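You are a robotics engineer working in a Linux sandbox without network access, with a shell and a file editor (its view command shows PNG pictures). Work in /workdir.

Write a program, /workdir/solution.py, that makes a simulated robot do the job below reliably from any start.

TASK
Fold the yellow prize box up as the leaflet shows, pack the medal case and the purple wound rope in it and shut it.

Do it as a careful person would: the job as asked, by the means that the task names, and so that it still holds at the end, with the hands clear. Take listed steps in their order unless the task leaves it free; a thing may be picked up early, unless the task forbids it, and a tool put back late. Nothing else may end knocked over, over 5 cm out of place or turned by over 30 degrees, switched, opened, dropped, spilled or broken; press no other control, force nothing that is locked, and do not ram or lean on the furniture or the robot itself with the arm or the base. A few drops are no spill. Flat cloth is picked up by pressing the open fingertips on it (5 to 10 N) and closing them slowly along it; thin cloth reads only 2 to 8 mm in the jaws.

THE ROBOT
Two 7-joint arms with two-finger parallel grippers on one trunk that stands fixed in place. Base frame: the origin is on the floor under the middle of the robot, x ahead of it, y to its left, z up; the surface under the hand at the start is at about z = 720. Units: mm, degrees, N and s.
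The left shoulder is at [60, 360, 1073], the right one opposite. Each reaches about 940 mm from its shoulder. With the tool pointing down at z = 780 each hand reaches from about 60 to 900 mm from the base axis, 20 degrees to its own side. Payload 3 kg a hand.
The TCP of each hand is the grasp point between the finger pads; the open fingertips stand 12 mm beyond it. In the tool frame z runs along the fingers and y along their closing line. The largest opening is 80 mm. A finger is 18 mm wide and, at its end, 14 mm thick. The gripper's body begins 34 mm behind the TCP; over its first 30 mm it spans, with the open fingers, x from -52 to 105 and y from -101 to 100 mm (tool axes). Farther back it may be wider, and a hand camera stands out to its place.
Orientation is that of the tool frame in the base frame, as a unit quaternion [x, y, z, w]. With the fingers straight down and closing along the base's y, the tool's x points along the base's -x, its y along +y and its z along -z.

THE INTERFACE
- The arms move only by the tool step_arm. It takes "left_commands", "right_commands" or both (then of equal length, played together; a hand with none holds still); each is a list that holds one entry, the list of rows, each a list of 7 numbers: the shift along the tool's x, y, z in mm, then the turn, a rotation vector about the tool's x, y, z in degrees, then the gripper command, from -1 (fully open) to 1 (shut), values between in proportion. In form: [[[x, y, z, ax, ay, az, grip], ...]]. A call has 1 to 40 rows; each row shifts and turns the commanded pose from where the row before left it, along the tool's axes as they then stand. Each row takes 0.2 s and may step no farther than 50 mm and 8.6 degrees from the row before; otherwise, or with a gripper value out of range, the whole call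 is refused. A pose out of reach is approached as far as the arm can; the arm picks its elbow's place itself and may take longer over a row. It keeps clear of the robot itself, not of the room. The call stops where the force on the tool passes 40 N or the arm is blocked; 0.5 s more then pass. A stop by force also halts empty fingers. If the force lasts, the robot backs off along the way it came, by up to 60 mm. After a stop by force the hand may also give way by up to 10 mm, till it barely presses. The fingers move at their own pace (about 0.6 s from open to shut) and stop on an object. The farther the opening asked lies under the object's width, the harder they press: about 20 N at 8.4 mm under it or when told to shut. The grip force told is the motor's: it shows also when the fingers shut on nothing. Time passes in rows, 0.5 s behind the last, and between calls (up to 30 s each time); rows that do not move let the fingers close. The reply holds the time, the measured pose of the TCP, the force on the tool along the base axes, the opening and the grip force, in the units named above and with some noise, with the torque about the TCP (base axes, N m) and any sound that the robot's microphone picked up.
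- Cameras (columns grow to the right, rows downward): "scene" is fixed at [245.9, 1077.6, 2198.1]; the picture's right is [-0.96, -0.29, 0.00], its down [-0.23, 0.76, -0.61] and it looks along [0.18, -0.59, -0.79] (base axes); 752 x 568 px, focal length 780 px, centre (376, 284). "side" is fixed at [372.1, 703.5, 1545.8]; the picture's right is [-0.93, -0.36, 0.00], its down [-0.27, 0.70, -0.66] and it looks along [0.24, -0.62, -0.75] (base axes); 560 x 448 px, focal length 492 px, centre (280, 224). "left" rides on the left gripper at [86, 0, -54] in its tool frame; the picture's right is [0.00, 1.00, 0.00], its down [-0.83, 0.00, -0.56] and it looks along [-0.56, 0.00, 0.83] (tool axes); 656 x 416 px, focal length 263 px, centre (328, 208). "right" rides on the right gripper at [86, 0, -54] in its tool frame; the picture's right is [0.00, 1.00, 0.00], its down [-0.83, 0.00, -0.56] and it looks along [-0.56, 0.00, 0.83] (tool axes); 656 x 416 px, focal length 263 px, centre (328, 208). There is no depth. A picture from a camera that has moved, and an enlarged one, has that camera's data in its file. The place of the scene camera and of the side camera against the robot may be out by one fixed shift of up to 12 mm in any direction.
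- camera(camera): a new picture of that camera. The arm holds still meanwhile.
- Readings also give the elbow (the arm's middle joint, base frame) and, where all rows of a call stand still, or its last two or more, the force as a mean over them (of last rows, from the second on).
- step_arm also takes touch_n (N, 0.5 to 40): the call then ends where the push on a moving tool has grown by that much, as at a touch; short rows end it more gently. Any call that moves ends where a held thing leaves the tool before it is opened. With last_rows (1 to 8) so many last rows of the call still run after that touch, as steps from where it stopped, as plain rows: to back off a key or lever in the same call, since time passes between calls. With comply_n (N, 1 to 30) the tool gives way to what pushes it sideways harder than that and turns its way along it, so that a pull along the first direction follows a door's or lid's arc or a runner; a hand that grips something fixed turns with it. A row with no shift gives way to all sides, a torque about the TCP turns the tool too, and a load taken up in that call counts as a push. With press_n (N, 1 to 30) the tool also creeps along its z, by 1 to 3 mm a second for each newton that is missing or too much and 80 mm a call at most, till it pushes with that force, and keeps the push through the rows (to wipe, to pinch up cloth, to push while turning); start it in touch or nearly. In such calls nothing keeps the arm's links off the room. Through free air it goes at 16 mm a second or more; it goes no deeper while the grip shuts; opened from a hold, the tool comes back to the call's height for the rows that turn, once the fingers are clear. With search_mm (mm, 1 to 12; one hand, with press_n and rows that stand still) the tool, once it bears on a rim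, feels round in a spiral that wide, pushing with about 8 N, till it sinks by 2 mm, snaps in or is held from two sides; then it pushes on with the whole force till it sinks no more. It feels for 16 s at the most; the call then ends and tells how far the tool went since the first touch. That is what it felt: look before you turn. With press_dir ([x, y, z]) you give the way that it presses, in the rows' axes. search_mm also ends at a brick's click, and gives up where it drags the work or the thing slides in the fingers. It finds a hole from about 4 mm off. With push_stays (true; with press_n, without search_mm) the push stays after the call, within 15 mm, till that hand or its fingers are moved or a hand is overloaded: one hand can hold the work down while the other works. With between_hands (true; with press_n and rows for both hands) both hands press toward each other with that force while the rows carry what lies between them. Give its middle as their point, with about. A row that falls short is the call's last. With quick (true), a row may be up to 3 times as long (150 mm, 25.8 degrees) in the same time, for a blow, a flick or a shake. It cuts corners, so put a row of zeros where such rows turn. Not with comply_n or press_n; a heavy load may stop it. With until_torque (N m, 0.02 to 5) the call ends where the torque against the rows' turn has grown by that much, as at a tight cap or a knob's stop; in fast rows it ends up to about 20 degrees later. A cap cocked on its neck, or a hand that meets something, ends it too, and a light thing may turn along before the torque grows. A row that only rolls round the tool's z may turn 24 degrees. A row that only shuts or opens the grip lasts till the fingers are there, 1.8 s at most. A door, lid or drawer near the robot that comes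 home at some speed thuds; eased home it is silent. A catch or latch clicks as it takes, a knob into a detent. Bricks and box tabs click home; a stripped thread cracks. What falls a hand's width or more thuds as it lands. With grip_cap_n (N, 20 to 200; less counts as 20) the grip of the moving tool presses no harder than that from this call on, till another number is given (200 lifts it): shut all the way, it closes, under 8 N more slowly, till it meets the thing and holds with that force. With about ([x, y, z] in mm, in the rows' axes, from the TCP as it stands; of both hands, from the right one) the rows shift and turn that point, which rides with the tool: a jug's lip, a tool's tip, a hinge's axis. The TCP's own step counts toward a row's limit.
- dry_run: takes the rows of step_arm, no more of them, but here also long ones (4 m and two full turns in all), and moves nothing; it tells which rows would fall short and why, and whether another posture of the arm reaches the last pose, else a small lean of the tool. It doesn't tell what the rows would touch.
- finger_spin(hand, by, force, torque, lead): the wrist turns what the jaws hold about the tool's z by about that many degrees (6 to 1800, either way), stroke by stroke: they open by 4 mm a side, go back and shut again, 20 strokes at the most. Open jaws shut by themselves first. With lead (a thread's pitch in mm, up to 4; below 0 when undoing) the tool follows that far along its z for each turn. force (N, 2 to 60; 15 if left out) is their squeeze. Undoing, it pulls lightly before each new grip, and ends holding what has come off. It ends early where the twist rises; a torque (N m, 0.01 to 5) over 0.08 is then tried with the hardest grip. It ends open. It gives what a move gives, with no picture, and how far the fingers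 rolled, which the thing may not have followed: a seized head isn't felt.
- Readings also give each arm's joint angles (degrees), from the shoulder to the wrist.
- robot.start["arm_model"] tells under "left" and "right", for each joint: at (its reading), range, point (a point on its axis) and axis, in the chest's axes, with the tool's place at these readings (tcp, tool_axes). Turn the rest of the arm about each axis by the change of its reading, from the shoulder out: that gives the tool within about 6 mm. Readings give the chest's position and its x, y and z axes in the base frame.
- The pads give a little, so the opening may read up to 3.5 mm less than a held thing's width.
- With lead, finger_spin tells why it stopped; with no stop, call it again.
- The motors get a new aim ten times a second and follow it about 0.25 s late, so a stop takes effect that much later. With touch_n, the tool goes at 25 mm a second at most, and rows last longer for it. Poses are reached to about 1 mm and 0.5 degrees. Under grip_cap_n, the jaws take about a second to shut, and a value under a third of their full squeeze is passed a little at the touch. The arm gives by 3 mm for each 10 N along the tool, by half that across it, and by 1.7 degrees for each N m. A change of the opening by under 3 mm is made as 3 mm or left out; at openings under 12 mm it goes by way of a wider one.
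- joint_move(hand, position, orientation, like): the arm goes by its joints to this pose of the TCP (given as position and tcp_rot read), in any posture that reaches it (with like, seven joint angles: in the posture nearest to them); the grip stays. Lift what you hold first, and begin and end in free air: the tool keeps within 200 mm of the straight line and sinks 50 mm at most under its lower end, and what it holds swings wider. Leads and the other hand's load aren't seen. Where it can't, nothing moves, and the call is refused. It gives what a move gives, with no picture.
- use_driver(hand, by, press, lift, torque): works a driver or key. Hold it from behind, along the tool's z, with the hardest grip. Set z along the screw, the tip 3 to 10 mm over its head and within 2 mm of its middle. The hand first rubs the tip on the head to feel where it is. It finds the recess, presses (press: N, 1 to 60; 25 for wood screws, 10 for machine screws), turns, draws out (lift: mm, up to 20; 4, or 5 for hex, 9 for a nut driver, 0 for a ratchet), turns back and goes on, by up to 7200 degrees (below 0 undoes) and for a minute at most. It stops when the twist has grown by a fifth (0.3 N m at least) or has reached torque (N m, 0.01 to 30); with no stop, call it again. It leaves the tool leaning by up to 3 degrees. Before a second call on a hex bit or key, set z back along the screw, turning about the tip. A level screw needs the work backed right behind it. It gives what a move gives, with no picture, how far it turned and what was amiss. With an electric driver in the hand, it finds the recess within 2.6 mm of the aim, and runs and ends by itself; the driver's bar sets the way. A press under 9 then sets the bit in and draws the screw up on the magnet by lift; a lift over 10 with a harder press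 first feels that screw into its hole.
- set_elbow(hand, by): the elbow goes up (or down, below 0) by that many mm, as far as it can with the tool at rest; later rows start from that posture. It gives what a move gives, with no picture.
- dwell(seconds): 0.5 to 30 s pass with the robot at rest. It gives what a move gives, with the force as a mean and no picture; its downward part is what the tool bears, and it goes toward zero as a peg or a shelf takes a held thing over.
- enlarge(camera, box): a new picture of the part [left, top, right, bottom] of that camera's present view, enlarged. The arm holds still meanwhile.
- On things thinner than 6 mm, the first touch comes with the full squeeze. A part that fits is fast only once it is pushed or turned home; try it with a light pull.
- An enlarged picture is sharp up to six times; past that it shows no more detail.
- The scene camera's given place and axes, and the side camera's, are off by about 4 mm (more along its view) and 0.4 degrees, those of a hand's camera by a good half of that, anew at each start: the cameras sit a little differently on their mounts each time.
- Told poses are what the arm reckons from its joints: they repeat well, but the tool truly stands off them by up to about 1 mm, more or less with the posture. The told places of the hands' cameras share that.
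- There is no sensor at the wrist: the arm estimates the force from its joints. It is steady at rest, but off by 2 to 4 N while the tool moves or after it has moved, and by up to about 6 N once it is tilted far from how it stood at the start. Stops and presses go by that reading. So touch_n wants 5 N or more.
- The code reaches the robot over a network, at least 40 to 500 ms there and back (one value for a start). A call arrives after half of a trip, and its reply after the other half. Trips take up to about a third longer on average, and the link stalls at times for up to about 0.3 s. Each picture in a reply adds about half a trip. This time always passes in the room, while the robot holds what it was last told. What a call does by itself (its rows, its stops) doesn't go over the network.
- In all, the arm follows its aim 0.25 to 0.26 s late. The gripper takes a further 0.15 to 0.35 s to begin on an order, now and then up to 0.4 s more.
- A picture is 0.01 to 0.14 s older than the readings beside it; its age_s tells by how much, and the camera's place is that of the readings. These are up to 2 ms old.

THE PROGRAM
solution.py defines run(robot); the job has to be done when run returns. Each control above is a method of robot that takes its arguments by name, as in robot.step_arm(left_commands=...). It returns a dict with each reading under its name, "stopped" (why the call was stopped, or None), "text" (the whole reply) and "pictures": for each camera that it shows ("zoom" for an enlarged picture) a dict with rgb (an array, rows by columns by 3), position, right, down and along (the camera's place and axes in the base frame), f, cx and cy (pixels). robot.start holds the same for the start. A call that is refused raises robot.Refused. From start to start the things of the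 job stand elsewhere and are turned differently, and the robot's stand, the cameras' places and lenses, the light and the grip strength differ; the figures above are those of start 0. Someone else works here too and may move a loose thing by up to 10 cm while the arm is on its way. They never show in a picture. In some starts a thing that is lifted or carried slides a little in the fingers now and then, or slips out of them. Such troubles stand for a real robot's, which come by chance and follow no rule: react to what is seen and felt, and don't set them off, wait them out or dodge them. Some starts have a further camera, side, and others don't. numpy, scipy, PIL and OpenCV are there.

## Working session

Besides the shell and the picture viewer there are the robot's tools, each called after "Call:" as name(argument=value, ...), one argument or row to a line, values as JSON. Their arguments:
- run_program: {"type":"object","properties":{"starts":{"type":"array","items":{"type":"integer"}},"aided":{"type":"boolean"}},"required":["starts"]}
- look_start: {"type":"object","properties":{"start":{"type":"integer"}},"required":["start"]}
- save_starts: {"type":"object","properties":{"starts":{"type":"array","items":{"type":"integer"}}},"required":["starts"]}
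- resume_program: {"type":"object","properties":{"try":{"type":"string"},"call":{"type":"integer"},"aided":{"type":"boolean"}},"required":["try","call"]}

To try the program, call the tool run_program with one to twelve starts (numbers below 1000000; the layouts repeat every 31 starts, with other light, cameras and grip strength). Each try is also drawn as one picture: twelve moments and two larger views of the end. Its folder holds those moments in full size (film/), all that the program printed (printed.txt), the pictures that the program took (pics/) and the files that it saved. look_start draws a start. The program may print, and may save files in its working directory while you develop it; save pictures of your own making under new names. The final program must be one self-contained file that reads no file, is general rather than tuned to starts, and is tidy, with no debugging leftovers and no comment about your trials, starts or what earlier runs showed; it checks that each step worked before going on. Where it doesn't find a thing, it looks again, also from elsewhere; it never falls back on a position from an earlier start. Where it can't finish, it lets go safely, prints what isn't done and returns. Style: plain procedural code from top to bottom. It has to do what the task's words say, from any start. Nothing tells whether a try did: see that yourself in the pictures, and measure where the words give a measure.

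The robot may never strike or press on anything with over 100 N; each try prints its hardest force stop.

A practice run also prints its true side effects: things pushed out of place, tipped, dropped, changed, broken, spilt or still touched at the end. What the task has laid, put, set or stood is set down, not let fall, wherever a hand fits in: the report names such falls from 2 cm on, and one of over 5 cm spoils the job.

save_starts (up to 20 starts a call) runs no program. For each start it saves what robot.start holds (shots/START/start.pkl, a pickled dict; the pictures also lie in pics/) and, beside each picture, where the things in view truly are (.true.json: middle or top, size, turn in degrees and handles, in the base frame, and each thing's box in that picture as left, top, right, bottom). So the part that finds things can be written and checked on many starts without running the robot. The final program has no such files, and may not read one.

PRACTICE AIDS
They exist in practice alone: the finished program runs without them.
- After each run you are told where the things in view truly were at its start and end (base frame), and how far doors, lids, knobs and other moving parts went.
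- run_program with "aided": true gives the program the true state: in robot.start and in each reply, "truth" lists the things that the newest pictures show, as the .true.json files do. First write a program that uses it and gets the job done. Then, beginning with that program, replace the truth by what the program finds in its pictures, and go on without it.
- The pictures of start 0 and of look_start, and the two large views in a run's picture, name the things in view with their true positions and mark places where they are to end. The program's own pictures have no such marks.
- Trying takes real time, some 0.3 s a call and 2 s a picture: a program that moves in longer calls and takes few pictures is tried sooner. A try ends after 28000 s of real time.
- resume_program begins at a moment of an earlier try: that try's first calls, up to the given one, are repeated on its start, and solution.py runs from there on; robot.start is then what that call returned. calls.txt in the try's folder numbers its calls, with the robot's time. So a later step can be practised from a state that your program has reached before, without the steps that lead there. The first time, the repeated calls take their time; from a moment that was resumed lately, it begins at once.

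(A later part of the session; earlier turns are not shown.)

```bash
cd /workdir; cat dev/lib2.py
```

```text
CEN={'front':(0,-88.7),'back':(0,89.2),'lid':(0,176.5),'tuck':(0,260.2),'base':(0,0)}
for _s,_n in((1,'R'),(-1,'L')):
    CEN.update({'fear'+_n:(_s*124.6,-87.6),'bear'+_n:(_s*124.6,87.7),'outer'+_n:(_s*137,0),'top'+_n:(_s*173.8,0),'inner'+_n:(_s*210.1,0),'wing'+_n:(_s*116.8,176.4)})
def state(cams=('scene','side'),say=True,tag=''):
    old=S.get('A',{}); S['truth']={}
    for c in cams: look(c)
    T=S['truth']; new={TN[k]:v['now'] for k,v in T.items() if k in TN}
    A=S['A']={**old,**new}
    src=[];dst=[]
    if 'yellow prize box' in T: src.append([0,0]);dst.append(T['yellow prize box']['centre'][:2])
    for k,v in T.items():
        if k in TN:
            n=TN[k]; q=n; ok=True
            while q!='base': ok&=q in new; q=PANELS[q][0]
            if ok or all(abs(a)<1 for a in A.values()): src.append(on(n,A,*CEN[n])[:2]);dst.append(v['centre'][:2])
    src=np.array(src,float);dst=np.array(dst,float)
    if len(src)>=4:
        a=src-src.mean(0);b=dst-dst.mean(0)
        yaw=np.degrees(np.arctan2((a[:,0]*b[:,1]-a[:,1]*b[:,0]).sum(),(a*b).sum()))
        S['B']=rz(yaw); S['c']=np.array([*(dst.mean(0)-S['B'][:2,:2]@src.mean(0)),720]); S['yaw']=yaw
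    else: print('few',len(src))
    b=T.get('yellow prize box',{})
    if say: print(f" [{tag}] t={S['r']['time_s']:.0f} box",S['c'][:2],f"{S['yaw']:.1f} tilt",b.get('tilt'),' '.join(f"{k}{'' if k in new else '?'}={v:.0f}" for k,v in sorted(A.items()) if abs(v)>0.5))
    return A
def drag_to(x,y,yaw,f=4):
    for it in range(8):
        state(say=False)
        m0=S['c']+S['B']@[0,30,0]; m1=np.array([x,y,720])+rz(yaw)@[0,30,0]
        d=m1-m0; da=(yaw-S['yaw']+180)%360-180
        if np.linalg.norm(d)<8 and abs(da)<2.5: break
        k=min(1.15,56/max(abs(da),1)); d=d*k; da*=k
        def pose(h,t,z):
            sg=1 if h=='left' else -1; T=rz(da*(t-.5)); R=T@rx(-15*sg)@DOWN
            return (m0+d*t+T@[0,115*sg,z+.6]-12*R[:,2],R,0)
        z=80 if it==0 else 30
        go(**{h:[pose(h,0,z),pose(h,0,25),pose(h,0,10)+(30,)] for h in HANDS},quiet=True)
        S['lax']=1
        go(left=(None,),right=(None,),press_n=f,hold=8,quiet=True)
        way={h:[(m0+d*t+rz(da*t)@(S[h][0]-m0),rz(da*t)@S[h][1]) for t in np.linspace(0,1,7)[1:]] for h in HANDS}
        go(**way,v=35,w=15,press_n=f,quiet=True)
        go(**{h:(S[h][0]+[0,0,25],) for h in HANDS},quiet=True)
        S['lax']=0
def press(h,x,y,O,g=80,f=15,z=None):
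    G(h,([P(x,y,z,O,g)] if z else [])+[P(x,y,22,O,g),P(x,y,7,O,g)+(30,)],quiet=True)
    G(h,(None,),press_n=f,push_stays=True,hold=7,press_dir=list(map(float,S[h][1].T@[0,0,-1.])),quiet=True)
def peel(h,hinge,u,L,O,top=40,f=8,z=40):
    hinge=np.array(hinge,float);u=np.array(u,float)
    at=lambda r,zz:P(*(hinge+u*(r+14.3)),zz,O,0)
    G(h,[at(L+6,z),at(L+6,20),at(L+6,6)+(30,)],quiet=True)
    G(h,at(L+6,-6),touch_n=5,quiet=True)
    z0=tip(h)[2]+0.3
    G(h,[at(L+6,z0),at(L+1,z0)],v=15,quiet=True)
    pd=list(map(float,S[h][1].T@S['B']@[*-u,0]))
    G(h,(None,),hold=6,press_n=f,press_dir=pd)
    r0=(tip(h)[:2]-hinge)@u-14.3
    way=[at(r0+L*(cosd(a)-1),z0+L*sind(a)) for a in (2,4,7,10,15,20,25,30,35,40,45,50,55,60) if a<=top]
    G(h,way,v=30,press_n=f,press_dir=pd)
    state(tag='lifted')
    G(h,(None,),hold=8,quiet=True)
    G(h,at(L+10,z0+L*sind(top)-3),quiet=True)
def held(name,A,pt,O,g):
    R,t=place(name,A); return P(*(R@np.array(pt,float)+t),R@O,g)
def lean(O,u,a): return Rot.from_rotvec(np.radians(a)*np.array([-u[1],u[0],0.])).as_matrix()@O
def padpeel(h,hinge,u,L,O,top=40,f=8,z=40,g=80,t=3):
    """the far finger's pad lifts the flap's edge"""
    hinge=np.array(hinge,float);u=np.array(u,float); O=lean(O,u,t)
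    at=lambda r,zz:P(*(hinge+u*(r-g/2)),zz+g/2*sind(t),O,g)
    G(h,[at(L+5,z),at(L+5,20),at(L+5,7)+(30,)],quiet=True)
    G(h,at(L+5,-4),touch_n=5,quiet=True)
    z0=tip(h)[2]-g/2*sind(t)+0.2
    G(h,[at(L+5,z0),at(L+1,z0)],v=15,quiet=True)
    pd=list(map(float,S[h][1].T@S['B']@[*-u,0]))
    G(h,(None,),hold=6,press_n=f,press_dir=pd)
    r0=(tip(h)[:2]-hinge)@u+g/2
    print('edge at',r0-L,'z0',z0)
    way=[at(r0+L*(cosd(a)-1),z0+L*sind(a)) for a in (2,4,7,10,15,20,25,30,35,40,45,50,55,60,65,70) if a<=top]
    G(h,way,v=30,press_n=f,press_dir=pd)
    state(tag='lifted')
    G(h,(None,),hold=5,quiet=True)
    G(h,at(L+6,z0+L*sind(top)-3),quiet=True,v=60)
def spin(O,a): return rz(a)@O
TIPV=np.array([(x,y,z) for y in(-13,13) for x,z in((-9,-2),(9,-2),(-7,0),(7,0))])
def arcpose(hinge,u,L,O,a,over):
    """the shut fingers stand against a flap that is turned up by a; they reach over its edge by over"""
    u3=np.array([*u,0.]);V=TIPV@O.T
    n=u3*sind(a)-np.array([0,0,cosd(a)]); d=u3*cosd(a)+[0,0,sind(a)]; H=np.array([*hinge,1.4])
    down=O[:,2]; face=np.cross(np.cross(down,u3),down); face/=np.linalg.norm(face)
    if down@n>0:
        t=H+d*L+1.4*n*(a>45)+down*over-face*(V@face).min()
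    else:
        k=V@n; w=np.exp(-(k-k.min())/1.5); v=w@V/w.sum(); v=v+n*(k.min()-v@n)
        t=H+d*(L-over)+1.4*n-u3*(v@u3)-[0,0,v[2]]
    return t
def peel(h,hinge,u,L,O,holder,f=8,top=50,z=60,tilt=12,leave=True):
    hinge=np.array(hinge,float);u=np.array(u,float);u3=np.array([*u,0])
    at=lambda r,zz:P(*(hinge+u*(r+13)),zz,O,0)
    G(h,[at(L+5,z),at(L+5,20),at(L+5,3)+(30,)],quiet=True)
    G(h,at(L+5,-4)+(6,),touch_n=5,quiet=True)
    z0=tip(h)[2]
    pd=list(map(float,S[h][1].T@S['B']@[*-u,0]))
    G(h,[at(L+5,z0+.5)],v=15,quiet=True)
    holder()
    G(h,[at(L+2,z0+.5)],v=15,quiet=True)
    G(h,(None,),hold=7,press_n=f,press_dir=pd,quiet=True)
    r0=(tip(h)[:2]-hinge)@u-13; print('touch',round(z0,1),'edge',round(r0-L,1),'z',round(tip(h)[2],1))
    if r0-L<-7: raise Short
    def way(a):
        Q=lean(O,u,np.interp(L*sind(a),[2,14],[0,tilt]))
        t=arcpose(hinge,u,L,Q,a,1.4)+u3*(r0-L)+[0,0,z0+.5]
        return P(*t,Q,0)
    G(h,[way(a) for a in (2,4,7,10,14,18,22,26,30,35,40,45,50,55) if a<=top],v=35,press_n=f,press_dir=pd,hold=2,quiet=True)
    print('off',S['B'].T@(S[h][0]-way(top)[0]))
    if S.get('dbg'): show();state(('scene',),tag='lifted')
    p=S[h][0]+S['B']@u3*(L*(1-cosd(top))+8)
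    if leave: G(h,[(p,),(p+[0,0,25],)],v=60,quiet=True)
def fold(h,hinge,u,L,Of,a0=12,final=160,wait=25,over=15,back=80):
    hinge=np.array(hinge,float);u=np.array(u,float);dbg=S.get('dbg');u3=np.array([*u,0])
    way=lambda a: P(*arcpose(hinge,u,L,Of(a),a,min(over,L*sind(min(a,90))-5)),Of(a),0)
    if a0<30:
        p,R,_=way(a0); p=p+S['B']@u3*8
        G(h,[(p+[0,0,40],R,0),(p+[0,0,12],R,0),(p,R,0,30)],quiet=True)
    for b0,b1 in (((a0,90),(95,125),(130,final)) if dbg else ((a0,final),)):
        if b0>final: break
        G(h,[way(a) for a in [*np.arange(b0,min(b1,final),5),min(b1,final)]],v=50,hold=2,quiet=True)
        if dbg: show();state(('scene',),tag=b1)
    G(h,(None,),hold=wait,quiet=True)
    G(h,[way(a) for a in np.arange(final,back-1,-5)],v=50,quiet=True)
    p=S[h][0]+S['B']@u3*8
    G(h,[(p,),(p+[0,0,40],)],quiet=True)
def W(x,y,z,yaw,g=None): return (np.array([x,y,z],float),rz(yaw)@DOWN,g)
def lowest(O,g):
    """how far the lowest corner of the fingertips lies under their middle"""
    return -min((O@[x,y,0])[2] for x in(-8,8) for y in(-g/2-13,g/2+13))
def hold(h,x,y,O,g=80,f=14,z=None,top=2.8):
    c=top+lowest(O,g)
    G(h,([P(x,y,z,O,g)] if z else [])+[P(x,y,c+18,O,g),P(x,y,c+3,O,g)+(30,),P(x,y,c-f/3.5,O,g)+(6,)],hold=2,quiet=True)
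    print('hold',tip(h),S['r'][h+'_force'])
def peel(h,hinge,u,L,O,holder,f=8,top=45,z=60,tilt=20,dz=.3,leave=True):
    hinge=np.array(hinge,float);u=np.array(u,float);u3=np.array([*u,0])
    at=lambda r,zz:P(*(hinge+u*(r+13)),zz,O,0)
    G(h,[at(L+5,z),at(L+5,20),at(L+5,3)+(30,)],quiet=True)
    G(h,at(L+5,-4)+(6,),touch_n=5,quiet=True)
    z0=tip(h)[2]
    pd=list(map(float,S[h][1].T@S['B']@[*-u,0]))
    G(h,[at(L+5,z0+dz)],v=15,quiet=True)
    holder()
    for k in range(4):
        G(h,[at(L+2,z0+dz)],v=15,quiet=True)
        G(h,(None,),hold=6,press_n=f,press_dir=pd,quiet=True)
        r0=(tip(h)[:2]-hinge)@u-13; print(' touch',round(z0,1),'edge',round(r0-L,1),'z',round(tip(h)[2],1),end=' ')
        if r0-L<-9: raise Short
        def way(a):
            Q=lean(O,u,np.interp(L*sind(a),[3,22],[0,tilt]))
            t=arcpose(hinge,u,L,Q,a,1.4)+u3*(r0-L)+[0,0,z0+dz]
            return P(*t,Q,0)
        G(h,[way(a) for a in (2,4,7,10,14,18,22,26,30,35,40,45,50,55) if a<=top],v=35,press_n=f,press_dir=pd,hold=2,quiet=True)
        off=(S['B'].T@(S[h][0]-way(top)[0]))@-u3
        print('off',round(off,1))
        if S.get('dbg'): state(('scene',),tag='lifted')
        p=S[h][0]+S['B']@u3*(L*(1-cosd(top))+8+max(off,0))
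        if off<6: break
        G(h,[(p,),at(L+5,20),at(L+5,3)+(30,),at(L+5,z0+dz)+(6,)],v=60,quiet=True)
        if S.get('dbg'): state(('scene',),tag='slipped')
    if leave: G(h,[(p,),(p+[0,0,25],)],v=60,quiet=True)
def fold(h,hinge,u,L,Of,a0=12,final=156,wait=25,over=10,back=80,shrink=.25):
    hinge=np.array(hinge,float);u=np.array(u,float);dbg=S.get('dbg');u3=np.array([*u,0])
    way=lambda a: P(*arcpose(hinge,u,L,Of(a),a,min(over+shrink*max(0,a-112),L*sind(min(a,90))-5)),Of(a),0)
    a0=min(a0,max(a0-8,15))
    p,R,_=way(a0); p=p+S['B']@u3*8
    G(h,[(p+[0,0,40]+S['B']@u3*8,R,0),(p+[0,0,12],R,0),(p,R,0,30)],quiet=True)
    for b0,b1 in (((a0,125),(130,140),(145,final)) if dbg else ((a0,final),)):
        if b0>final: break
        G(h,[way(a) for a in [*np.arange(b0,min(b1,final),5),min(b1,final)]],v=50,hold=2,quiet=True)
        if dbg: show();state(('scene',),tag=b1)
    G(h,(None,),hold=wait,quiet=True)
    way=lambda a: P(*arcpose(hinge,u,L,Of(a),a,over+shrink*max(0,final-112)),Of(a),0)
    G(h,[way(a) for a in np.arange(final,back-1,-5)],v=50,quiet=True)
    p=S[h][0]+S['B']@u3*15
    G(h,[(p,),(p+[0,0,40],)],quiet=True)
def bail(h,u):
    S['lax']=1
    o='left' if h=='right' else 'right'
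    sync(h);sync(o)
    p=S[h][0]+S['B']@[*u,0]*40
    G(h,[(p,),(p+[0,0,60],)],quiet=True,v=60); up(o,40,quiet=True); S['lax']=0
def backear(s):
    OL=ori(-180,0,14); n='bear'+'RL'[s<0]; O=ori(0,0,-4)
    go(left=[P(-25*s,155,110,OL,80),P(-25*s,155,40,OL,80)],right=[P(170*s,80,110,O,0),P(170*s,80,60,O,0)],quiet=True)
    for k in range(4):
        a=S['A'][n]
        if a>82: break
        try:
            if a<14:
                peel('right',(100*s,82),(s,0),50,ori(0),lambda:hold('left',-25*s,155,OL,80,17),top=50,tilt=10)
            else:
                hold('left',-25*s,155,OL,80,17)
                fold('right',(100*s,82),(s,0),50,lambda a:ori(0),a0=a,final=160,over=8,shrink=.15)
        except Short: bail('right',(s,0))
        up('left',20,quiet=True)
        state(tag='round')
    go(left=(S['left'][0]+[0,0,70],),right=(S['right'][0]*[1,1,0]+[0,0,840],),quiet=True)
def backear(s):
    OL=ori(-180,0,14); n='bear'+'RL'[s<0]; O=ori(0,0,-4); S['moving']=[n]
    G('left',P(-25*s,215,60,OL,80),quiet=True)
    G('right',[P(170*s,80,110,O,0),P(170*s,80,60,O,0)],quiet=True)
    for k in range(4):
        a=S['A'][n]
        if a>82: break
        holder=lambda:hold('left',-25*s,165,OL,80,17)
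        try:
            if a<14:
                peel('right',(100*s,82),(s,0),50,ori(0),holder,top=50,tilt=10)
            else:
                holder()
                fold('right',(100*s,82),(s,0),50,lambda a:ori(0),a0=a,final=156,over=8,shrink=.15)
        except Short: bail('right',(s,0))
        up('left',20,quiet=True)
        state(tag='round')
    S['moving']=[]
    go(left=P(0,215,60,OL,80),right=(S['right'][0]*[1,1,0]+[0,0,840],),quiet=True)
def frontear(s,gap_=12):
    """the back finger of the half open hand sweeps the ear in, then the jaws squeeze it on to the wall"""
    OL=ori(-180,0,14); n='fear'+'RL'[s<0]; O=ori(90); S['moving']=[n]; z=42
    A=S['A']; Yw=on('front',A,0,-55.5-50)[1]
    def at(a,r,g,zz=z):
        c=np.array([100+r*cosd(a)+11*sind(a),Yw+r*sind(a)-10*cosd(a)])
        return P(s*c[0],c[1]-7-g/2,zz,O,g)
    hold('left',0,165,OL,80,17)
    G('right',[at(-40,34,50,110),at(-40,34,50)],quiet=True)
    G('right',[at(a,34,46) for a in range(-30,121,10)],v=50,quiet=True); show(); state(tag='swept')
    Xs=s*(100-18)
    G('right',[P(Xs,Yw-1.4-2+19,z,O,38)],v=30,quiet=True)
    for g in (30,22,gap_):
        G('right',[P(Xs,Yw-1.4+g/2,z,O,g)],v=30,hold=1,quiet=True); show(['right']); state(('scene',),tag=g)
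    G('right',(None,),hold=20,quiet=True)
    G('right',[P(Xs,Yw-3+g/2,z,O,g) for g in (20,30,40,50,60,70)]+[P(Xs,Yw-3+35,100,O,70)],v=40,quiet=True)
    up('left',20,quiet=True); S['moving']=[]
    state(tag='done')
def pair(s): return ('right','left') if s>0 else ('left','right')
def mo(s,yaw=0,lx=0,ly=0): return ori(s*yaw,s*lx,ly)
def park(h,z=900):
    sg=1 if h=='left' else -1; p=S[h][0]
    return [(np.array([p[0],p[1],max(p[2],850)]),),W(430,270*sg,z,-0*sg)]
def carry(x,y,yaw):
    """pinch the front wall and slide the blank"""
    h='right'; S['moving']=['front']; O=ori(90); Yw=on('front',S['A'],0,-55.5-50)[1]
    G(h,[P(30,Yw,110,O,30),P(30,Yw,45,O,30)],quiet=True)
    G(h,P(30,Yw,45,O,0),hold=4,quiet=True)
    p,R=S[h]; c=S['c']; da=yaw-S['yaw']; S['check']=0
    G(h,[(c+(np.array([x,y,720])-c)*t+rz(da*t)@(p-c)+[0,0,1.5],rz(da*t)@R) for t in np.linspace(0,1,7)],v=90,w=35,quiet=True)
    G(h,(S[h][0]-[0,0,1.5],None,30),hold=3,quiet=True); up(h,70,quiet=True); S['check']=1; S['moving']=[]
    state(tag='carried')
def backear(s):
    h,o=pair(s); OL=mo(s,-90,-14); n='bear'+'RL'[s<0]; O=ori(0); S['moving']=[n]
    go(**{o:[P(-110*s,100,110,OL,40),P(-50*s,100,70,OL,40)],h:[P(170*s,80,110,O,0),P(170*s,80,70,O,0)]},quiet=True)
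    for k in range(4):
        a=S['A'][n]
        if a>82: break
        holder=lambda:hold(o,-55*s,100,OL,40,15)
        try:
            if a<14:
                peel(h,(100*s,84),(s,0),50,O,holder,top=50,tilt=10,f=7)
            else:
                holder()
                fold(h,(100*s,84),(s,0),50,lambda a:mo(s,0,np.interp(a,[90,150],[0,12])),a0=a,final=158,over=8,shrink=.15)
        except Short: bail(h,(s,0))
        up(o,20,quiet=True)
        state(tag='round')
    S['moving']=[]
    go(**{o:P(-110*s,100,110,OL,40),h:P(170*s,80,110,O,0)},quiet=True)
def frontear(s,gap_=12):
    """the back finger of the half open hand sweeps the ear in, then the jaws squeeze it on to the wall"""
    h,o=pair(s); OL=mo(s,-90,-14); n='fear'+'RL'[s<0]; O=mo(s,90); S['moving']=[n]; z=42
    A=S['A']; Yw=on('front',A,0,-55.5-50)[1]
    def at(a,r,g,zz=z):
        c=np.array([100+r*cosd(a)+11*sind(a),Yw+r*sind(a)-10*cosd(a)])
        return P(s*c[0],c[1]-7-g/2,zz,O,g)
    go(**{o:[P(-100*s,80,110,OL,60),P(-45*s,80,80,OL,60)],h:[at(-40,34,50,110),at(-40,34,50,90)]},quiet=True)
    hold(o,-45*s,80,OL,60,15)
    G(h,[at(-40,34,50)]+[at(a,34,46) for a in range(-30,121,10)],v=50,quiet=True); show(); state(tag='swept')
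    Xs=s*(100-18)
    G(h,[P(Xs,Yw-1.4-2+19,z,O,38)],v=30,quiet=True)
    for g in (30,22,gap_):
        G(h,[P(Xs,Yw-1.4+g/2,z,O,g)],v=30,hold=1,quiet=True); state(('scene',),tag=g)
    show()
    G(h,(None,),hold=20,quiet=True)
    G(h,[P(Xs,Yw-3+g/2,z,O,g) for g in (20,30,40,50,60,70)]+[P(Xs,Yw-3+35,100,O,70)],v=40,quiet=True)
    up(o,70,quiet=True); S['moving']=[]
    state(tag='done')
def frontear(s,final=158):
    h,o=pair(s); n='fear'+'RL'[s<0]; S['moving']=[n,'front']; z=42; tilt=4
    OL=mo(s,-90,-15,-tilt); O=mo(s,90,10)
    Yw=on('front',S['A'],0,-55.5-50)[1]; Y1=-55.5-(z-1.4)*sind(tilt)
    def at(a,zz=z):
        k=1.4+9*abs(sind(a))+13*abs(cosd(a))
        return P(s*(100+32*cosd(a)+k*sind(a)),Y1+32*sind(a)-k*cosd(a),zz,O,0)
    go(**{o:[P(-60*s,Yw,110,OL,40),P(-12*s,Yw,100,OL,40),P(-5*s,Yw,z+2,OL,40)],h:[at(-50,110),at(-50,100),at(-50,90)]},quiet=True)
    G(o,P(-5*s,Y1,z+2,OL,0),v=20,hold=6,quiet=True,grip_cap_n=25)
    state(tag='pinched')
    G(h,[at(-50)]+[at(a) for a in range(-40,91,10)],v=50,quiet=True); show(); state(tag='swept')
    G(h,[at(a) for a in [*range(100,final,10),final]],v=50,hold=2,quiet=True); show(); state(tag='final')
    G(h,(None,),hold=18,quiet=True)
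    G(h,[at(a) for a in range(150,69,-10)]+[at(70,100)],v=60,quiet=True)
    state(tag='sprung')
    G(o,(None,None,30),hold=3,quiet=True); state(('scene',),tag='let go')
    G(o,[P(-20*s,Y1-4,100,OL,30)],quiet=True)
    go(**{o:P(-140*s,Y1,110,OL,40),h:at(0,110)},quiet=True); S['moving']=[]
    state(tag='done')
def wallpinch(o,s,X=30,z=44,cap=30):
    tilt=4; OL=mo(s,-90,-15,-tilt)
    Yw=on('front',S['A'],0,-55.5-50)[1]; Y1=-55.5-(z-3.4)*sind(tilt)
    G(o,[P(-(X+10)*s,Yw,110,OL,40),P(-X*s,Yw,z,OL,40)],quiet=True)
    G(o,P(-X*s,Y1,z,OL,0),v=20,hold=6,quiet=True,grip_cap_n=cap)
    print('pinch',S['r'][o+'_gripper_width'])
    if S['r'][o+'_gripper_width']<2: raise Short
    return Y1
def letgo(o,g=50,dz=60):
    G(o,(None,None,g),hold=3,quiet=True); up(o,dz,quiet=True)
def frontear(s,final=158):
    h,o=pair(s); n='fear'+'RL'[s<0]; S['moving']=[n,'front']; z=42; O=mo(s,90,10)
    Y1=-58.3
    def at(a,zz=z):
        k=1.4+9*abs(sind(a))+13*abs(cosd(a))
        return P(s*(100+32*cosd(a)+k*sind(a)),Y1+32*sind(a)-k*cosd(a),zz,O,0)
    go(**{o:P(-60*s,-58,110,mo(s,-90,-15),40),h:at(-50,110)},quiet=True)
    wallpinch(o,s)
    G(h,[at(-50)]+[at(a) for a in [*range(-40,final,10),final]],v=50,hold=20,quiet=True); show(); state(tag='final')
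    G(h,[at(a) for a in range(150,69,-10)]+[at(70,100)],v=60,quiet=True)
    letgo(o); S['moving']=[]
    state(tag='done')
def dd(a): return np.array([cosd(a),sind(a)])
def fingerpose(s,t,lam,g,Y=-5): return P(s*t[0],Y,t[1],ori(0,s*lam),g)
def edgepose(s,a,lam,g,over,dr=0,Y=-5):
    """the side flap's edge lies on the back of the near finger"""
    E=np.array([103.2,1.4])+(137.3+dr)*dd(a)
    return fingerpose(s,E-over*dd(90-lam)+(g/2+13.5)*dd(-lam),lam,g,Y)
def tippose(s,a,phi,r,lam,g,Y=-5):
    C=np.array([103.2,1.4])+67.1*dd(a)+6.8*dd(a+phi/2)+r*dd(a+phi)+8.9*dd(a+phi-90)
    return fingerpose(s,C-6*dd(90-lam)+(g/2+6.5)*dd(-lam),lam,g,Y)
def sidepeel(s,top=70):
    h,o=pair(s); n='RL'[s<0]; S['moving']=['front','outer'+n,'top'+n,'inner'+n]
    O=ori(0);L=137.3
    at=lambda r,zz:P(s*(103.2+r+13),0,zz,O,0)
    go(**{o:P(-60*s,-58,110,mo(s,-90,-15),40),h:at(L+5,60)},quiet=True)
    G(h,[at(L+5,20),at(L+5,3)+(30,)],quiet=True)
    G(h,at(L+5,-4)+(6,),touch_n=5,quiet=True)
    z0=tip(h)[2]+.3; G(h,[at(L+5,z0)],v=15,quiet=True); wallpinch(o,s)
    pd=list(map(float,S[h][1].T@S['B']@[-s,0,0]))
    G(h,at(L+1,z0),v=15,quiet=True)
    G(h,(None,),hold=6,press_n=6,press_dir=pd,quiet=True)
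    r0=s*tip(h)[0]-103.2-13
    G(h,at(r0-.5,z0+12),v=35,press_n=5,press_dir=pd,quiet=True)
    dr=s*tip(h)[0]-103.2-13.5-L*cosd(5)
    print('edge',r0-L,dr)
    way=lambda a:edgepose(s,a,np.interp(a,[5,16],[0,25]),0,1.4,dr-np.interp(a,[5,15,40],[.7,2,4]),Y=0)
    for b in ((7,9,11,13,16),(20,25,30),(35,40,45,50),(55,60,65,70)):
        G(h,[way(a) for a in b],v=50,quiet=True); state(tag=b[-1])
    p=S[h][0]+S['B']@[s*60,0,-15]
    G(h,[way(60),way(50),(p,)],v=50,quiet=True); letgo(o)
    state(tag='peeled'); S['moving']=[]
def roll(s,g=50):
    h,o=pair(s); n='RL'[s<0]; S['moving']=['outer'+n,'top'+n,'inner'+n]
    a0=25
    G(h,[edgepose(s,a0+20,25,g,18,35),edgepose(s,a0,25,g,18,15)],quiet=True)
    G(h,[edgepose(s,a,25,g,18) for a in range(a0,66,5)]+[tippose(s,a,0,55,25,g) for a in range(70,91,5)],v=60,quiet=True); state(tag='up')
    for b in ((10,20,30,40,50),(60,70,80,90)):
        G(h,[tippose(s,90,f,np.interp(f,[0,90],[55,42]),np.interp(f,[30,90],[25,0]),g) for f in b],v=50,quiet=True); show(); state(tag=b[-1])
    X=s*tip(h)[0]
    for z in (50,26):
        G(h,fingerpose(s,(X+(76-z)*.12,z),0,g),v=40,quiet=True); show(); state(tag=z)
    for g in (40,30,20,14):
        G(h,fingerpose(s,(107-g/2,26),0,None),v=30,quiet=True)
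        G(h,(None,None,g),hold=2,quiet=True); show(); state(tag=g)
    r=G(h,fingerpose(s,(99.8,26),0,0),hold=5,grip_cap_n=200); print([l for l in r['text'].split(chr(10)) if 'heard' in l or 'sound' in l or 'click' in l]); state(tag='shut')
def sidelift(s,top=62,lift=48):
    h,o=pair(s); n='RL'[s<0]; S['moving']=['front','outer'+n,'top'+n,'inner'+n]
    way=lambda a,dr=0:edgepose(s,a,30,0,9,dr,Y=-5)
    go(**{o:P(-60*s,-58,110,mo(s,-90,-15),40),h:edgepose(s,25,30,0,9,50)},quiet=True)
    wallpinch(o,s)
    p=S[o][0]
    go(**{o:(p+[0,0,lift],),h:way(9,25)},v=50,quiet=True); state(tag='raised'); print({k:v['centre'] for k,v in S['truth'].items() if 'inner' in k})
    G(h,way(11,2.5),v=30,quiet=True)
    go(**{o:[(p+[0,0,30],),(p,)],h:[way(11,2.5),way(11,0)]},v=30,quiet=True); state(tag='lowered')
    for b in ((15,20,25),(30,35,40,45),(50,55,60,top)):
        G(h,[way(a,np.interp(a,[11,30],[0,.5])) for a in b],v=50,quiet=True); state(tag=b[-1])
    G(h,[way(a) for a in (55,45,35,25)]+[way(20,15)],v=60,quiet=True); letgo(o)
    state(tag='peeled'); S['moving']=[]
    if S['A']['outer'+n]<15: raise Short
def peek(h,Q,mm):
    pic=look(h)['pictures'][h]; Pw=S['c']+S['B']@Q
    u,v=proj(pic,Pw); s=pic['f']*mm/np.linalg.norm(Pw-pic['position'])
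    try: S['robot'].enlarge(camera=h,box=[int(max(0,u-s*1.5)),int(max(0,v-s)),int(min(656,u+s*1.5)),int(min(416,v+s))])
    except Exception as e: print('no zoom',e)
def earpose(b,g,s=-1,ear=None,Y=95,z=34,l0=64):
    """the hand that holds a back ear while the back wall stands at b"""
    ear=93 if ear is None else ear
    R,t=place('bear'+'RL'[s<0],{'back':b,'bear'+'RL'[s<0]:ear})
    R0,_=place('bear'+'RL'[s<0],{'back':0,'bear'+'RL'[s<0]:90})
    return P(*(R@[s*(100+z-1.4),Y,1.4]+t),R@R0.T@ori(0,0,l0),g)
def backwall(top=91):
    h='left'; S['moving']=['back','lid','tuck','bearL','bearR','wingL','wingR']
    p,R,_=earpose(0,30,ear=90)
    go(left=[P(-110,0,150,ori(0),30),(p+[0,0,60],R,30),(p,R,30)],right=P(260,-5,150,ori(0,20),50),quiet=True)
    G(h,(None,None,0),hold=5,quiet=True,grip_cap_n=200); show([h]); print(S['r']['left_grasp_force'])
    for b in ((5,10,15,20,25,30),(35,40,45,50,55,60),(65,70,75,80,85,88)):
        G(h,[earpose(a,0,ear=90) for a in b],quiet=True); show([h]); state(tag=b[-1])
def roll(s,g=50):
    h,o=pair(s); n='RL'[s<0]; S['moving']=['outer'+n,'top'+n,'inner'+n]
    a0=25
    G(h,[edgepose(s,a0+20,25,g,18,35),edgepose(s,a0,25,g,18,15)],quiet=True)
    G(h,[edgepose(s,a,25,g,18) for a in range(a0,66,5)]+[tippose(s,a,0,55,25,g) for a in range(70,91,5)],v=60,quiet=True); state(tag='up')
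    G(h,[tippose(s,90,f,np.interp(f,[0,90],[55,42]),np.interp(f,[30,90],[25,0]),g) for f in range(10,91,10)],v=50,quiet=True); show(); state(tag='level')
    G(h,fingerpose(s,(92,28),0,g),v=40,quiet=True); state(tag='down')
    for g in (38,26,16):
        G(h,fingerpose(s,(107.8-g/2,28),0,None),v=30,quiet=True)
        G(h,(None,None,g),hold=2,quiet=True)
    show(); state(tag=g)
    G(h,(None,None,0),hold=6,grip_cap_n=20); state(tag='shut'); print(S['r'][h+'_grasp_force'])
    G(h,(None,),hold=8,press_n=28); state(tag='pressed')
def roll(s,g=50):
    h,o=pair(s); n='RL'[s<0]; S['moving']=['outer'+n,'top'+n,'inner'+n]
    a0=23; B,c=S['B'],S['c']
    def st(t):
        state(tag=t); S['B'],S['c']=B,c
    G(h,[edgepose(s,38,25,g,18,50),edgepose(s,a0,25,g,18,22)],quiet=True)
    G(h,[edgepose(s,a,25,g,18) for a in range(25,66,5)]+[tippose(s,a,0,55,25,g) for a in range(70,91,5)],v=60,quiet=True)
    G(h,[tippose(s,90,f,np.interp(f,[0,90],[55,42]),np.interp(f,[30,90],[25,20]),g) for f in range(10,91,10)],v=50,quiet=True); show(); st('level')
    G(h,fingerpose(s,(90,28),20,g),v=40,quiet=True); st('down')
    for g,lam in ((38,17),(26,14),(16,11)):
        G(h,fingerpose(s,(107-g/2*cosd(lam),28),lam,None),v=30,quiet=True)
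        G(h,(None,None,g),hold=2,quiet=True)
    show(); st(g)
def seat(s):
    h,o=pair(s)
    G(h,fingerpose(s,(99,27),0,None),v=30,quiet=True); state(tag='upright')
    G(h,(None,None,0),hold=6,grip_cap_n=20); state(tag='shut'); print(S['r'][h+'_grasp_force'])
    G(h,(None,),hold=8,press_n=28); state(tag='pressed')
    G(h,(None,None,30),hold=3,quiet=True); up(h,6,quiet=True); state(tag='open')
def elbow(h,by=300):
    r=S['robot'].set_elbow(hand=h,by=by); S['r']=r; note(r)
    print('elbow',h,r[h+'_elbow'],r[h+'_joint angles'],'moved',meas(h)[0]-S[h][0],r['stopped'])
def joints(h): print('  q',h,S['r'][h+'_joint angles'],S['r'][h+'_elbow'])
def backwall(s):
    h,o=pair(s); S['moving']=['back','lid','tuck','bearL','bearR','wingL','wingR']
    p,R,_=earpose(0,30,s=s,ear=90)
    go(**{h:[P(110*s,0,150,ori(0),30),(p+[0,0,60],R,30),(p,R,30)],o:P(-260*s,-5,150,ori(0,-20*s),50)},quiet=True)
    G(h,(None,None,0),hold=5,quiet=True,grip_cap_n=200); joints(h)
    for b in ((5,10,15,20,25,30,35,40,45,50,55,60),(65,70,75,80,85,88)):
        G(h,[earpose(a,0,s=s,ear=90) for a in b],quiet=True); joints(h)
    B,c=S['B'],S['c']; state(tag='backwall'); S['B'],S['c']=B,c
def st(t):
    B,c=S['B'],S['c']; state(tag=t); S['B'],S['c']=B,c
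def roll(s,g=50):
    h,o=pair(s); n='RL'[s<0]; S['moving']=['outer'+n,'top'+n,'inner'+n]
    G(h,[edgepose(s,38,25,g,18,50),edgepose(s,23,25,g,18,22)],quiet=True)
    G(h,[edgepose(s,a,25,g,18) for a in range(25,66,5)]+[tippose(s,a,0,55,25,g) for a in range(70,91,5)],v=60,quiet=True)
    G(h,[tippose(s,90,f,np.interp(f,[0,90],[55,42]),np.interp(f,[30,90],[25,20]),g) for f in range(10,91,10)],v=50,quiet=True); st('level')
    G(h,fingerpose(s,(90,28),20,g),v=40,quiet=True); st('down')
def seat(s):
    h,o=pair(s)
    G(h,fingerpose(s,(90,29),-12,None),v=30,w=20,quiet=True); st('leant')
    G(h,fingerpose(s,(103,29),-12,0),hold=5,v=15,grip_cap_n=200); st('shut'); print(S['r'][h+'_grasp_force'])
    G(h,fingerpose(s,(100,28),0,None),v=30,w=15); st('upright')
    G(h,(None,),hold=5,grip_cap_n=20); print(S['r'][h+'_grasp_force'])
    G(h,(None,),hold=8,press_n=28); st('pressed')
    G(h,(None,None,30),hold=3,quiet=True); up(h,6,quiet=True); state(tag='open')
def wst(t,s):
    h=pair(s)[0]; n='RL'[s<0]
    B,c=S['B'],S['c']; state(say=False); S['B'],S['c']=B,c; A=S['A']; o,p,i=[A[k+n] for k in('outer','top','inner')]
    q=np.array([103.2,1.4])+67.1*dd(o)+6.8*dd(o+p)+65.8*dd(o+p+i)
    print(t,o,p,i,A.get('back'),np.round(q,2).tolist(),'tip',tip(h),'F',S['B'].T@S['r'][h+'_force'],S['r'][h+'_gripper_width'],S['r'][h+'_grasp_force'])
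def tuckin(s):
    h,o=pair(s)
    G(h,fingerpose(s,(90,29),-12,None),v=30,w=20,quiet=True)
    G(h,fingerpose(s,(103,29),-12,0),hold=5,v=15,grip_cap_n=200,quiet=True); wst('shut',s)
def latch(s):
    h,o=pair(s)
    for g in (9.7,9.3,10):
        G(h,fingerpose(s,(100,28),0,g),v=30,w=15,hold=3,quiet=True,grip_cap_n=20); wst('upright',s)
        G(h,fingerpose(s,(100,23),0,g),v=15,quiet=True); 
        r=G(h,(None,),hold=10,press_n=30,quiet=True); wst('pressed',s)
        G(h,fingerpose(s,(100,28),0,g),v=30,quiet=True)
        if 'click' in r['text']: break
        G(h,(None,None,0),hold=4,quiet=True)
    else: raise Short
def latch(s):
    h,o=pair(s)
    for g in (9.7,9.3,10):
        G(h,fingerpose(s,(100,28),0,None),v=30,w=15,quiet=True,grip_cap_n=20)
        S['lax']=1
        G(h,(None,None,g),hold=3,quiet=True); wst('upright',s)
        G(h,fingerpose(s,(100,23),0,g),v=15,quiet=True); 
        r=G(h,(None,),hold=10,press_n=30,quiet=True); wst('pressed',s)
        G(h,fingerpose(s,(100,27),0,g),v=30,quiet=True)
        S['lax']=0
        if 'click' in r['text']: break
        G(h,(None,None,0),hold=4,quiet=True)
    else: raise Short
def jm(h,pose,like=(-2,36,25,125,-35,26,52)):
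    p,R,_=pose
    r=S['robot'].joint_move(hand=h,position=list(map(float,p)),orientation=list(map(float,Rot.from_matrix(R).as_quat())),like=list(like)); S['r']=r; S[h]=(p,R); joints(h)
    if np.linalg.norm(meas(h)[0]-p)>3: print(r['text'])
    sync(h)
```

View /workdir/pics/leaf.png

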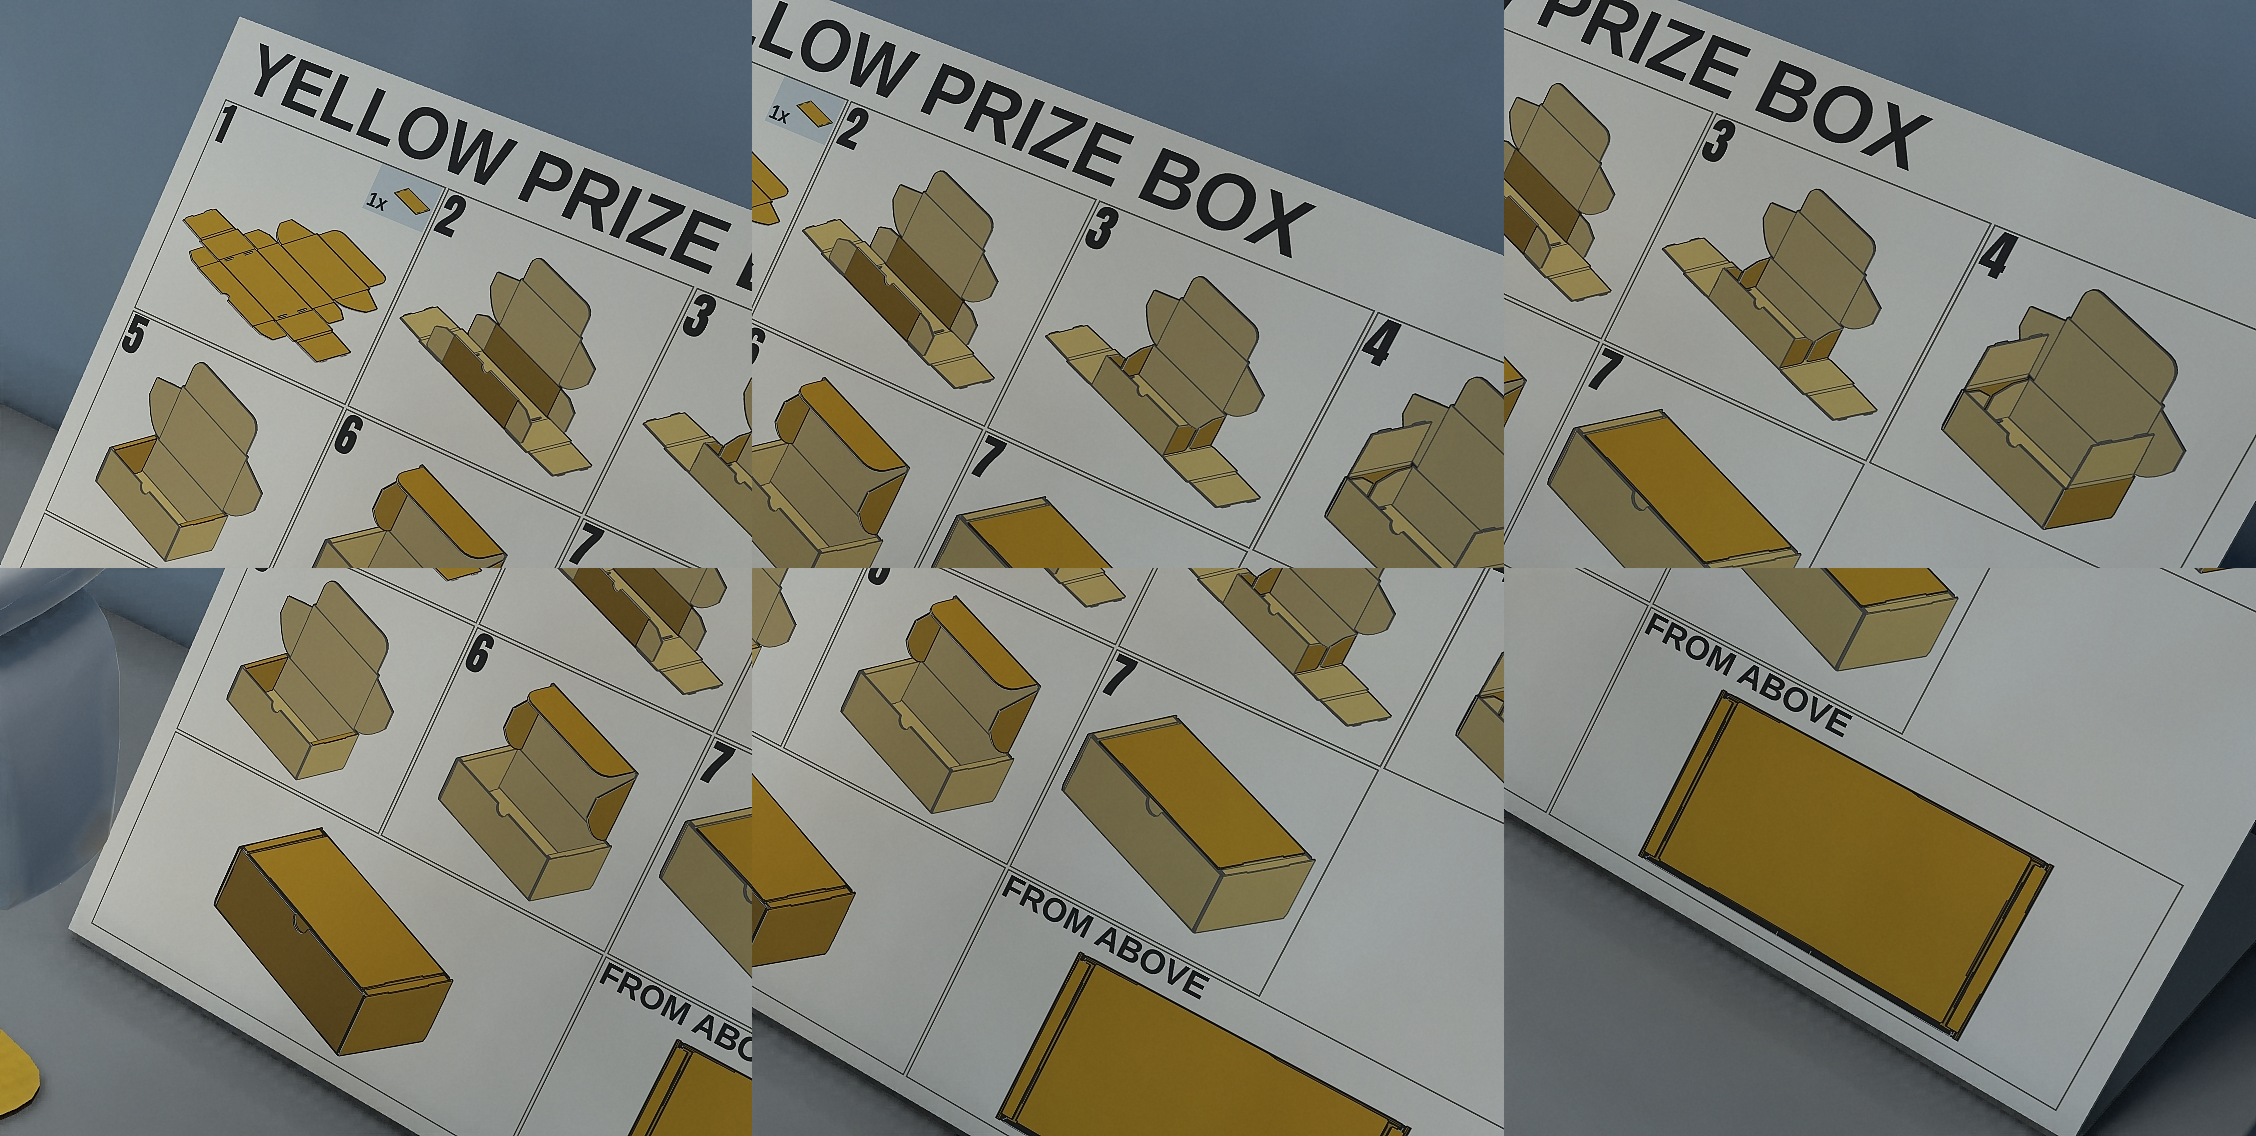

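```bash
cd /workdir; python3 zz.py 2; cat zz.py; cat dev/e29.py dev/e30.py; tail -30 runs/079_start18/printed.txt; ls runs/080_start18 runs/080_start18/pics | head -60
```

```text
import glob,sys
from PIL import Image
n=int(sys.argv[1]);w=int(sys.argv[2]) if len(sys.argv)>2 else 500
fs=sorted(glob.glob(sorted(glob.glob('runs/*'))[-1]+'/pics/*zoom.png'),key=lambda f:int(f.split('/')[-1].split('_')[0]))[-n:]
W=Image.new('RGB',(w*n,w*2//3))
for i,f in enumerate(fs): W.paste(Image.open(f).rotate(180).resize((w,w*2//3),Image.LANCZOS).point(lambda v:min(255,int(255*(v/220)**.75))),(w*i,0))
W.save('pics/mo.png')
def job(robot):
    state(); S['A'].update(front=86,bearL=90,bearR=89,fearL=90,fearR=90,outerR=22); S['leftg']=0
    S['moving']=['outerL','topL','innerL','bearL','fearL']; S['check']=0
    up('left',2); G('left',(S['left'][0]+[95,0,0],),v=80); 
    G('left',(None,None,30),hold=3,quiet=True); up('left',70,quiet=True); state(tag='moved'); S['check']=1
    jm('left',P(-100,-5,110,ori(0))); jm('right',P(250,-5,150,ori(0)))
    G('left',P(-100,-5,32,ori(0),30)); G('left',(None,None,0),hold=4,grip_cap_n=30); joints('left')
    roll(1); joints('left'); joints('right')
    G('right',fingerpose(1,(90,28),18,36),v=30,hold=2,quiet=True)
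    G('left',(None,None,30),hold=3,quiet=True); G('left',[P(-100,-5,90,ori(0),30),P(-200,-5,130,ori(0),30)],quiet=True)
    tuckin(1); latch(1)
    G('right',(None,None,30),hold=3,quiet=True); up('right',70,quiet=True); state(tag='up')
def job(robot):
    state(); S['check']=0
    r=S['truth']['purple wound rope']; c=np.array(r['centre'],float); a=r['yaw']; print(r)
    def snap(h,Pw,mm):
        pic=look(h)['pictures'][h]
        u,v=proj(pic,Pw); s=pic['f']*mm/np.linalg.norm(Pw-pic['position'])
        S['robot'].enlarge(camera=h,box=[int(max(0,u-s*1.5)),int(max(0,v-s)),int(min(656,u+s*1.5)),int(min(416,v+s))])
    G('left',W(c[0]-20,c[1],860,a+90,80)); snap('left',c,70)
    G('left',W(c[0]-60,c[1],790,a+90,80)); snap('left',c,70)
    G('left',W(c[0],c[1],790,a+90,0))
    u=rz(a)
    for y,x in ((0,0),(25,0),(45,0),(55,0),(70,0),(-45,0),(-70,0),(0,25),(55,25)):
        p=c+u@[x,y,0]
        G('left',[W(p[0],p[1],772,a+90)],quiet=True)
        G('left',W(p[0],p[1],735,a+90)+(8,),touch_n=5,quiet=True)
        print(y,x,meas('left')[0][2]-732.6); up('left',25,quiet=True)
    state(); print(S['truth'].get('purple wound rope'))
 [] t=450 box [444.7  19.1] -90.2 tilt 0 back=85 fearL=90 front=88 innerL=94 innerR=1 outerL=90 outerR=22 topL=87 topR=1
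t=451.6 L [-101.7   -5.2   22.9] e=[-0.1 -0.  -2. ] a=0.1 F=[-4.   2.8 16.9] w=9.1 | 
t=453.5 L [-100.3   88.    22.8] e=[ 1.7 -1.8 -2.1] a=0.2 F=[-3.6 -5.5 17. ] w=9.1 | 
 [moved] t=457 box [538.   17.5] -90.6 tilt 0 back=86 bearL?=90 bearR?=89 fearL=90 fearR=89 front=88 innerL=94 innerR=1 outerL=90 outerR?=22 topL=86 topR=1
  q left [-12.0, 25.0, 37.2, 129.9, -28.0, 32.8, 46.1] [259.1, 350.9, 1331.9]
  q right [-25.5, 11.2, 39.5, 139.5, -13.3, 32.7, 25.1] [193.9, -365.9, 1371.0]
t=466.3 L [-100.3   -5.5   32.7] e=[-0.4 -0.5  0.7] a=0.2 F=[-2.3 -0.8 -1. ] w=30.2 | 
t=469.0 L [-100.7   -5.3   32.2] e=[-0.7 -0.3  0.2] a=0.2 F=[-1.2  0.2 -0.7] w=9.4 | 
  q left [-4.0, 35.3, 27.1, 126.6, -37.2, 26.0, 52.5] [304.9, 339.1, 1288.9]
 [level] t=477 box [537.9  16.8] -90.6 tilt 0 back=86 bearL?=90 bearR=90 fearL=90 fearR=90 front=88 innerL=94 innerR=12 outerL=90 outerR=89 topL=86 topR=74
 [down] t=480 box [538.   16.9] -90.6 tilt 0 back?=86 bearL?=90 bearR=90 fearL=90 fearR=90 front=88 innerL=94 innerR=38 outerL=90 outerR=89 topL=86 topR=98
  q left [-3.9, 35.3, 27.1, 126.6, -37.1, 26.0, 52.5] [304.8, 339.2, 1288.0]
  q right [-4.3, 38.6, 30.5, 130.1, 2.7, 8.1, 17.2] [314.9, -336.9, 1276.1]
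shut 90.4 70.0 110.0 86.3 [96.78, 4.98] tip [101.5  -3.7  30.6] F [-1.1 -1.3  4. ] 11.4 44.5
upright 90.0 70.2 109.9 86.3 [96.92, 5.0] tip [99.9 -4.5 30.3] F [ 0.6  1.2 -0.7] 10.4 8.7
   >> heard: click, click
pressed 90.3 89.7 90.7 89.3 [96.85, 2.7] tip [98.4 -2.7 23.3] F [ 3.2 -8.2 29.8] 10.4 4.1
upright 89.6 89.6 90.8 89.3 [96.87, 2.79] tip [98.7 -3.1 23.6] F [0.2 0.4 0.1] 9.6 4.2
pressed 89.7 90.7 89.7 89.4 [96.87, 2.65] tip [98.7 -2.9 23.3] F [ 1.7 -3.3 29.4] 9.6 5.2
upright 89.6 89.8 89.6 89.4 [95.72, 2.78] tip [99.6 -3.7 23.5] F [ 0.  -0.7  0.3] 11.4 0.0
pressed 90.1 91.5 88.9 89.4 [96.86, 2.51] tip [99.2 -3.5 23.1] F [ 2.4 -2.1 29.4] 10.7 1.7
 [FAILED] t=526 box [538.  16.] -90.6 tilt 1 back=89 bearL?=90 bearR=90 fearL?=90 fearR=90 front=89 innerL=94 innerR=89 outerL=90 outerR=90 topL=85 topR=92
runs/080_start18:
calls.txt
film
film.png
pics
printed.txt
solution.py

runs/080_start18/pics:
000_left.json
000_left.png
000_right.json
000_right.png
000_scene.json
000_scene.png
000_side.json
000_side.png
001_scene.json
001_scene.png
002_side.json
002_side.png
004_left.json
004_left.png
005_zoom.json
005_zoom.png
008_left.json
008_left.png
009_zoom.json
009_zoom.png
045_scene.json
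045_scene.png
046_side.json
046_side.png
```

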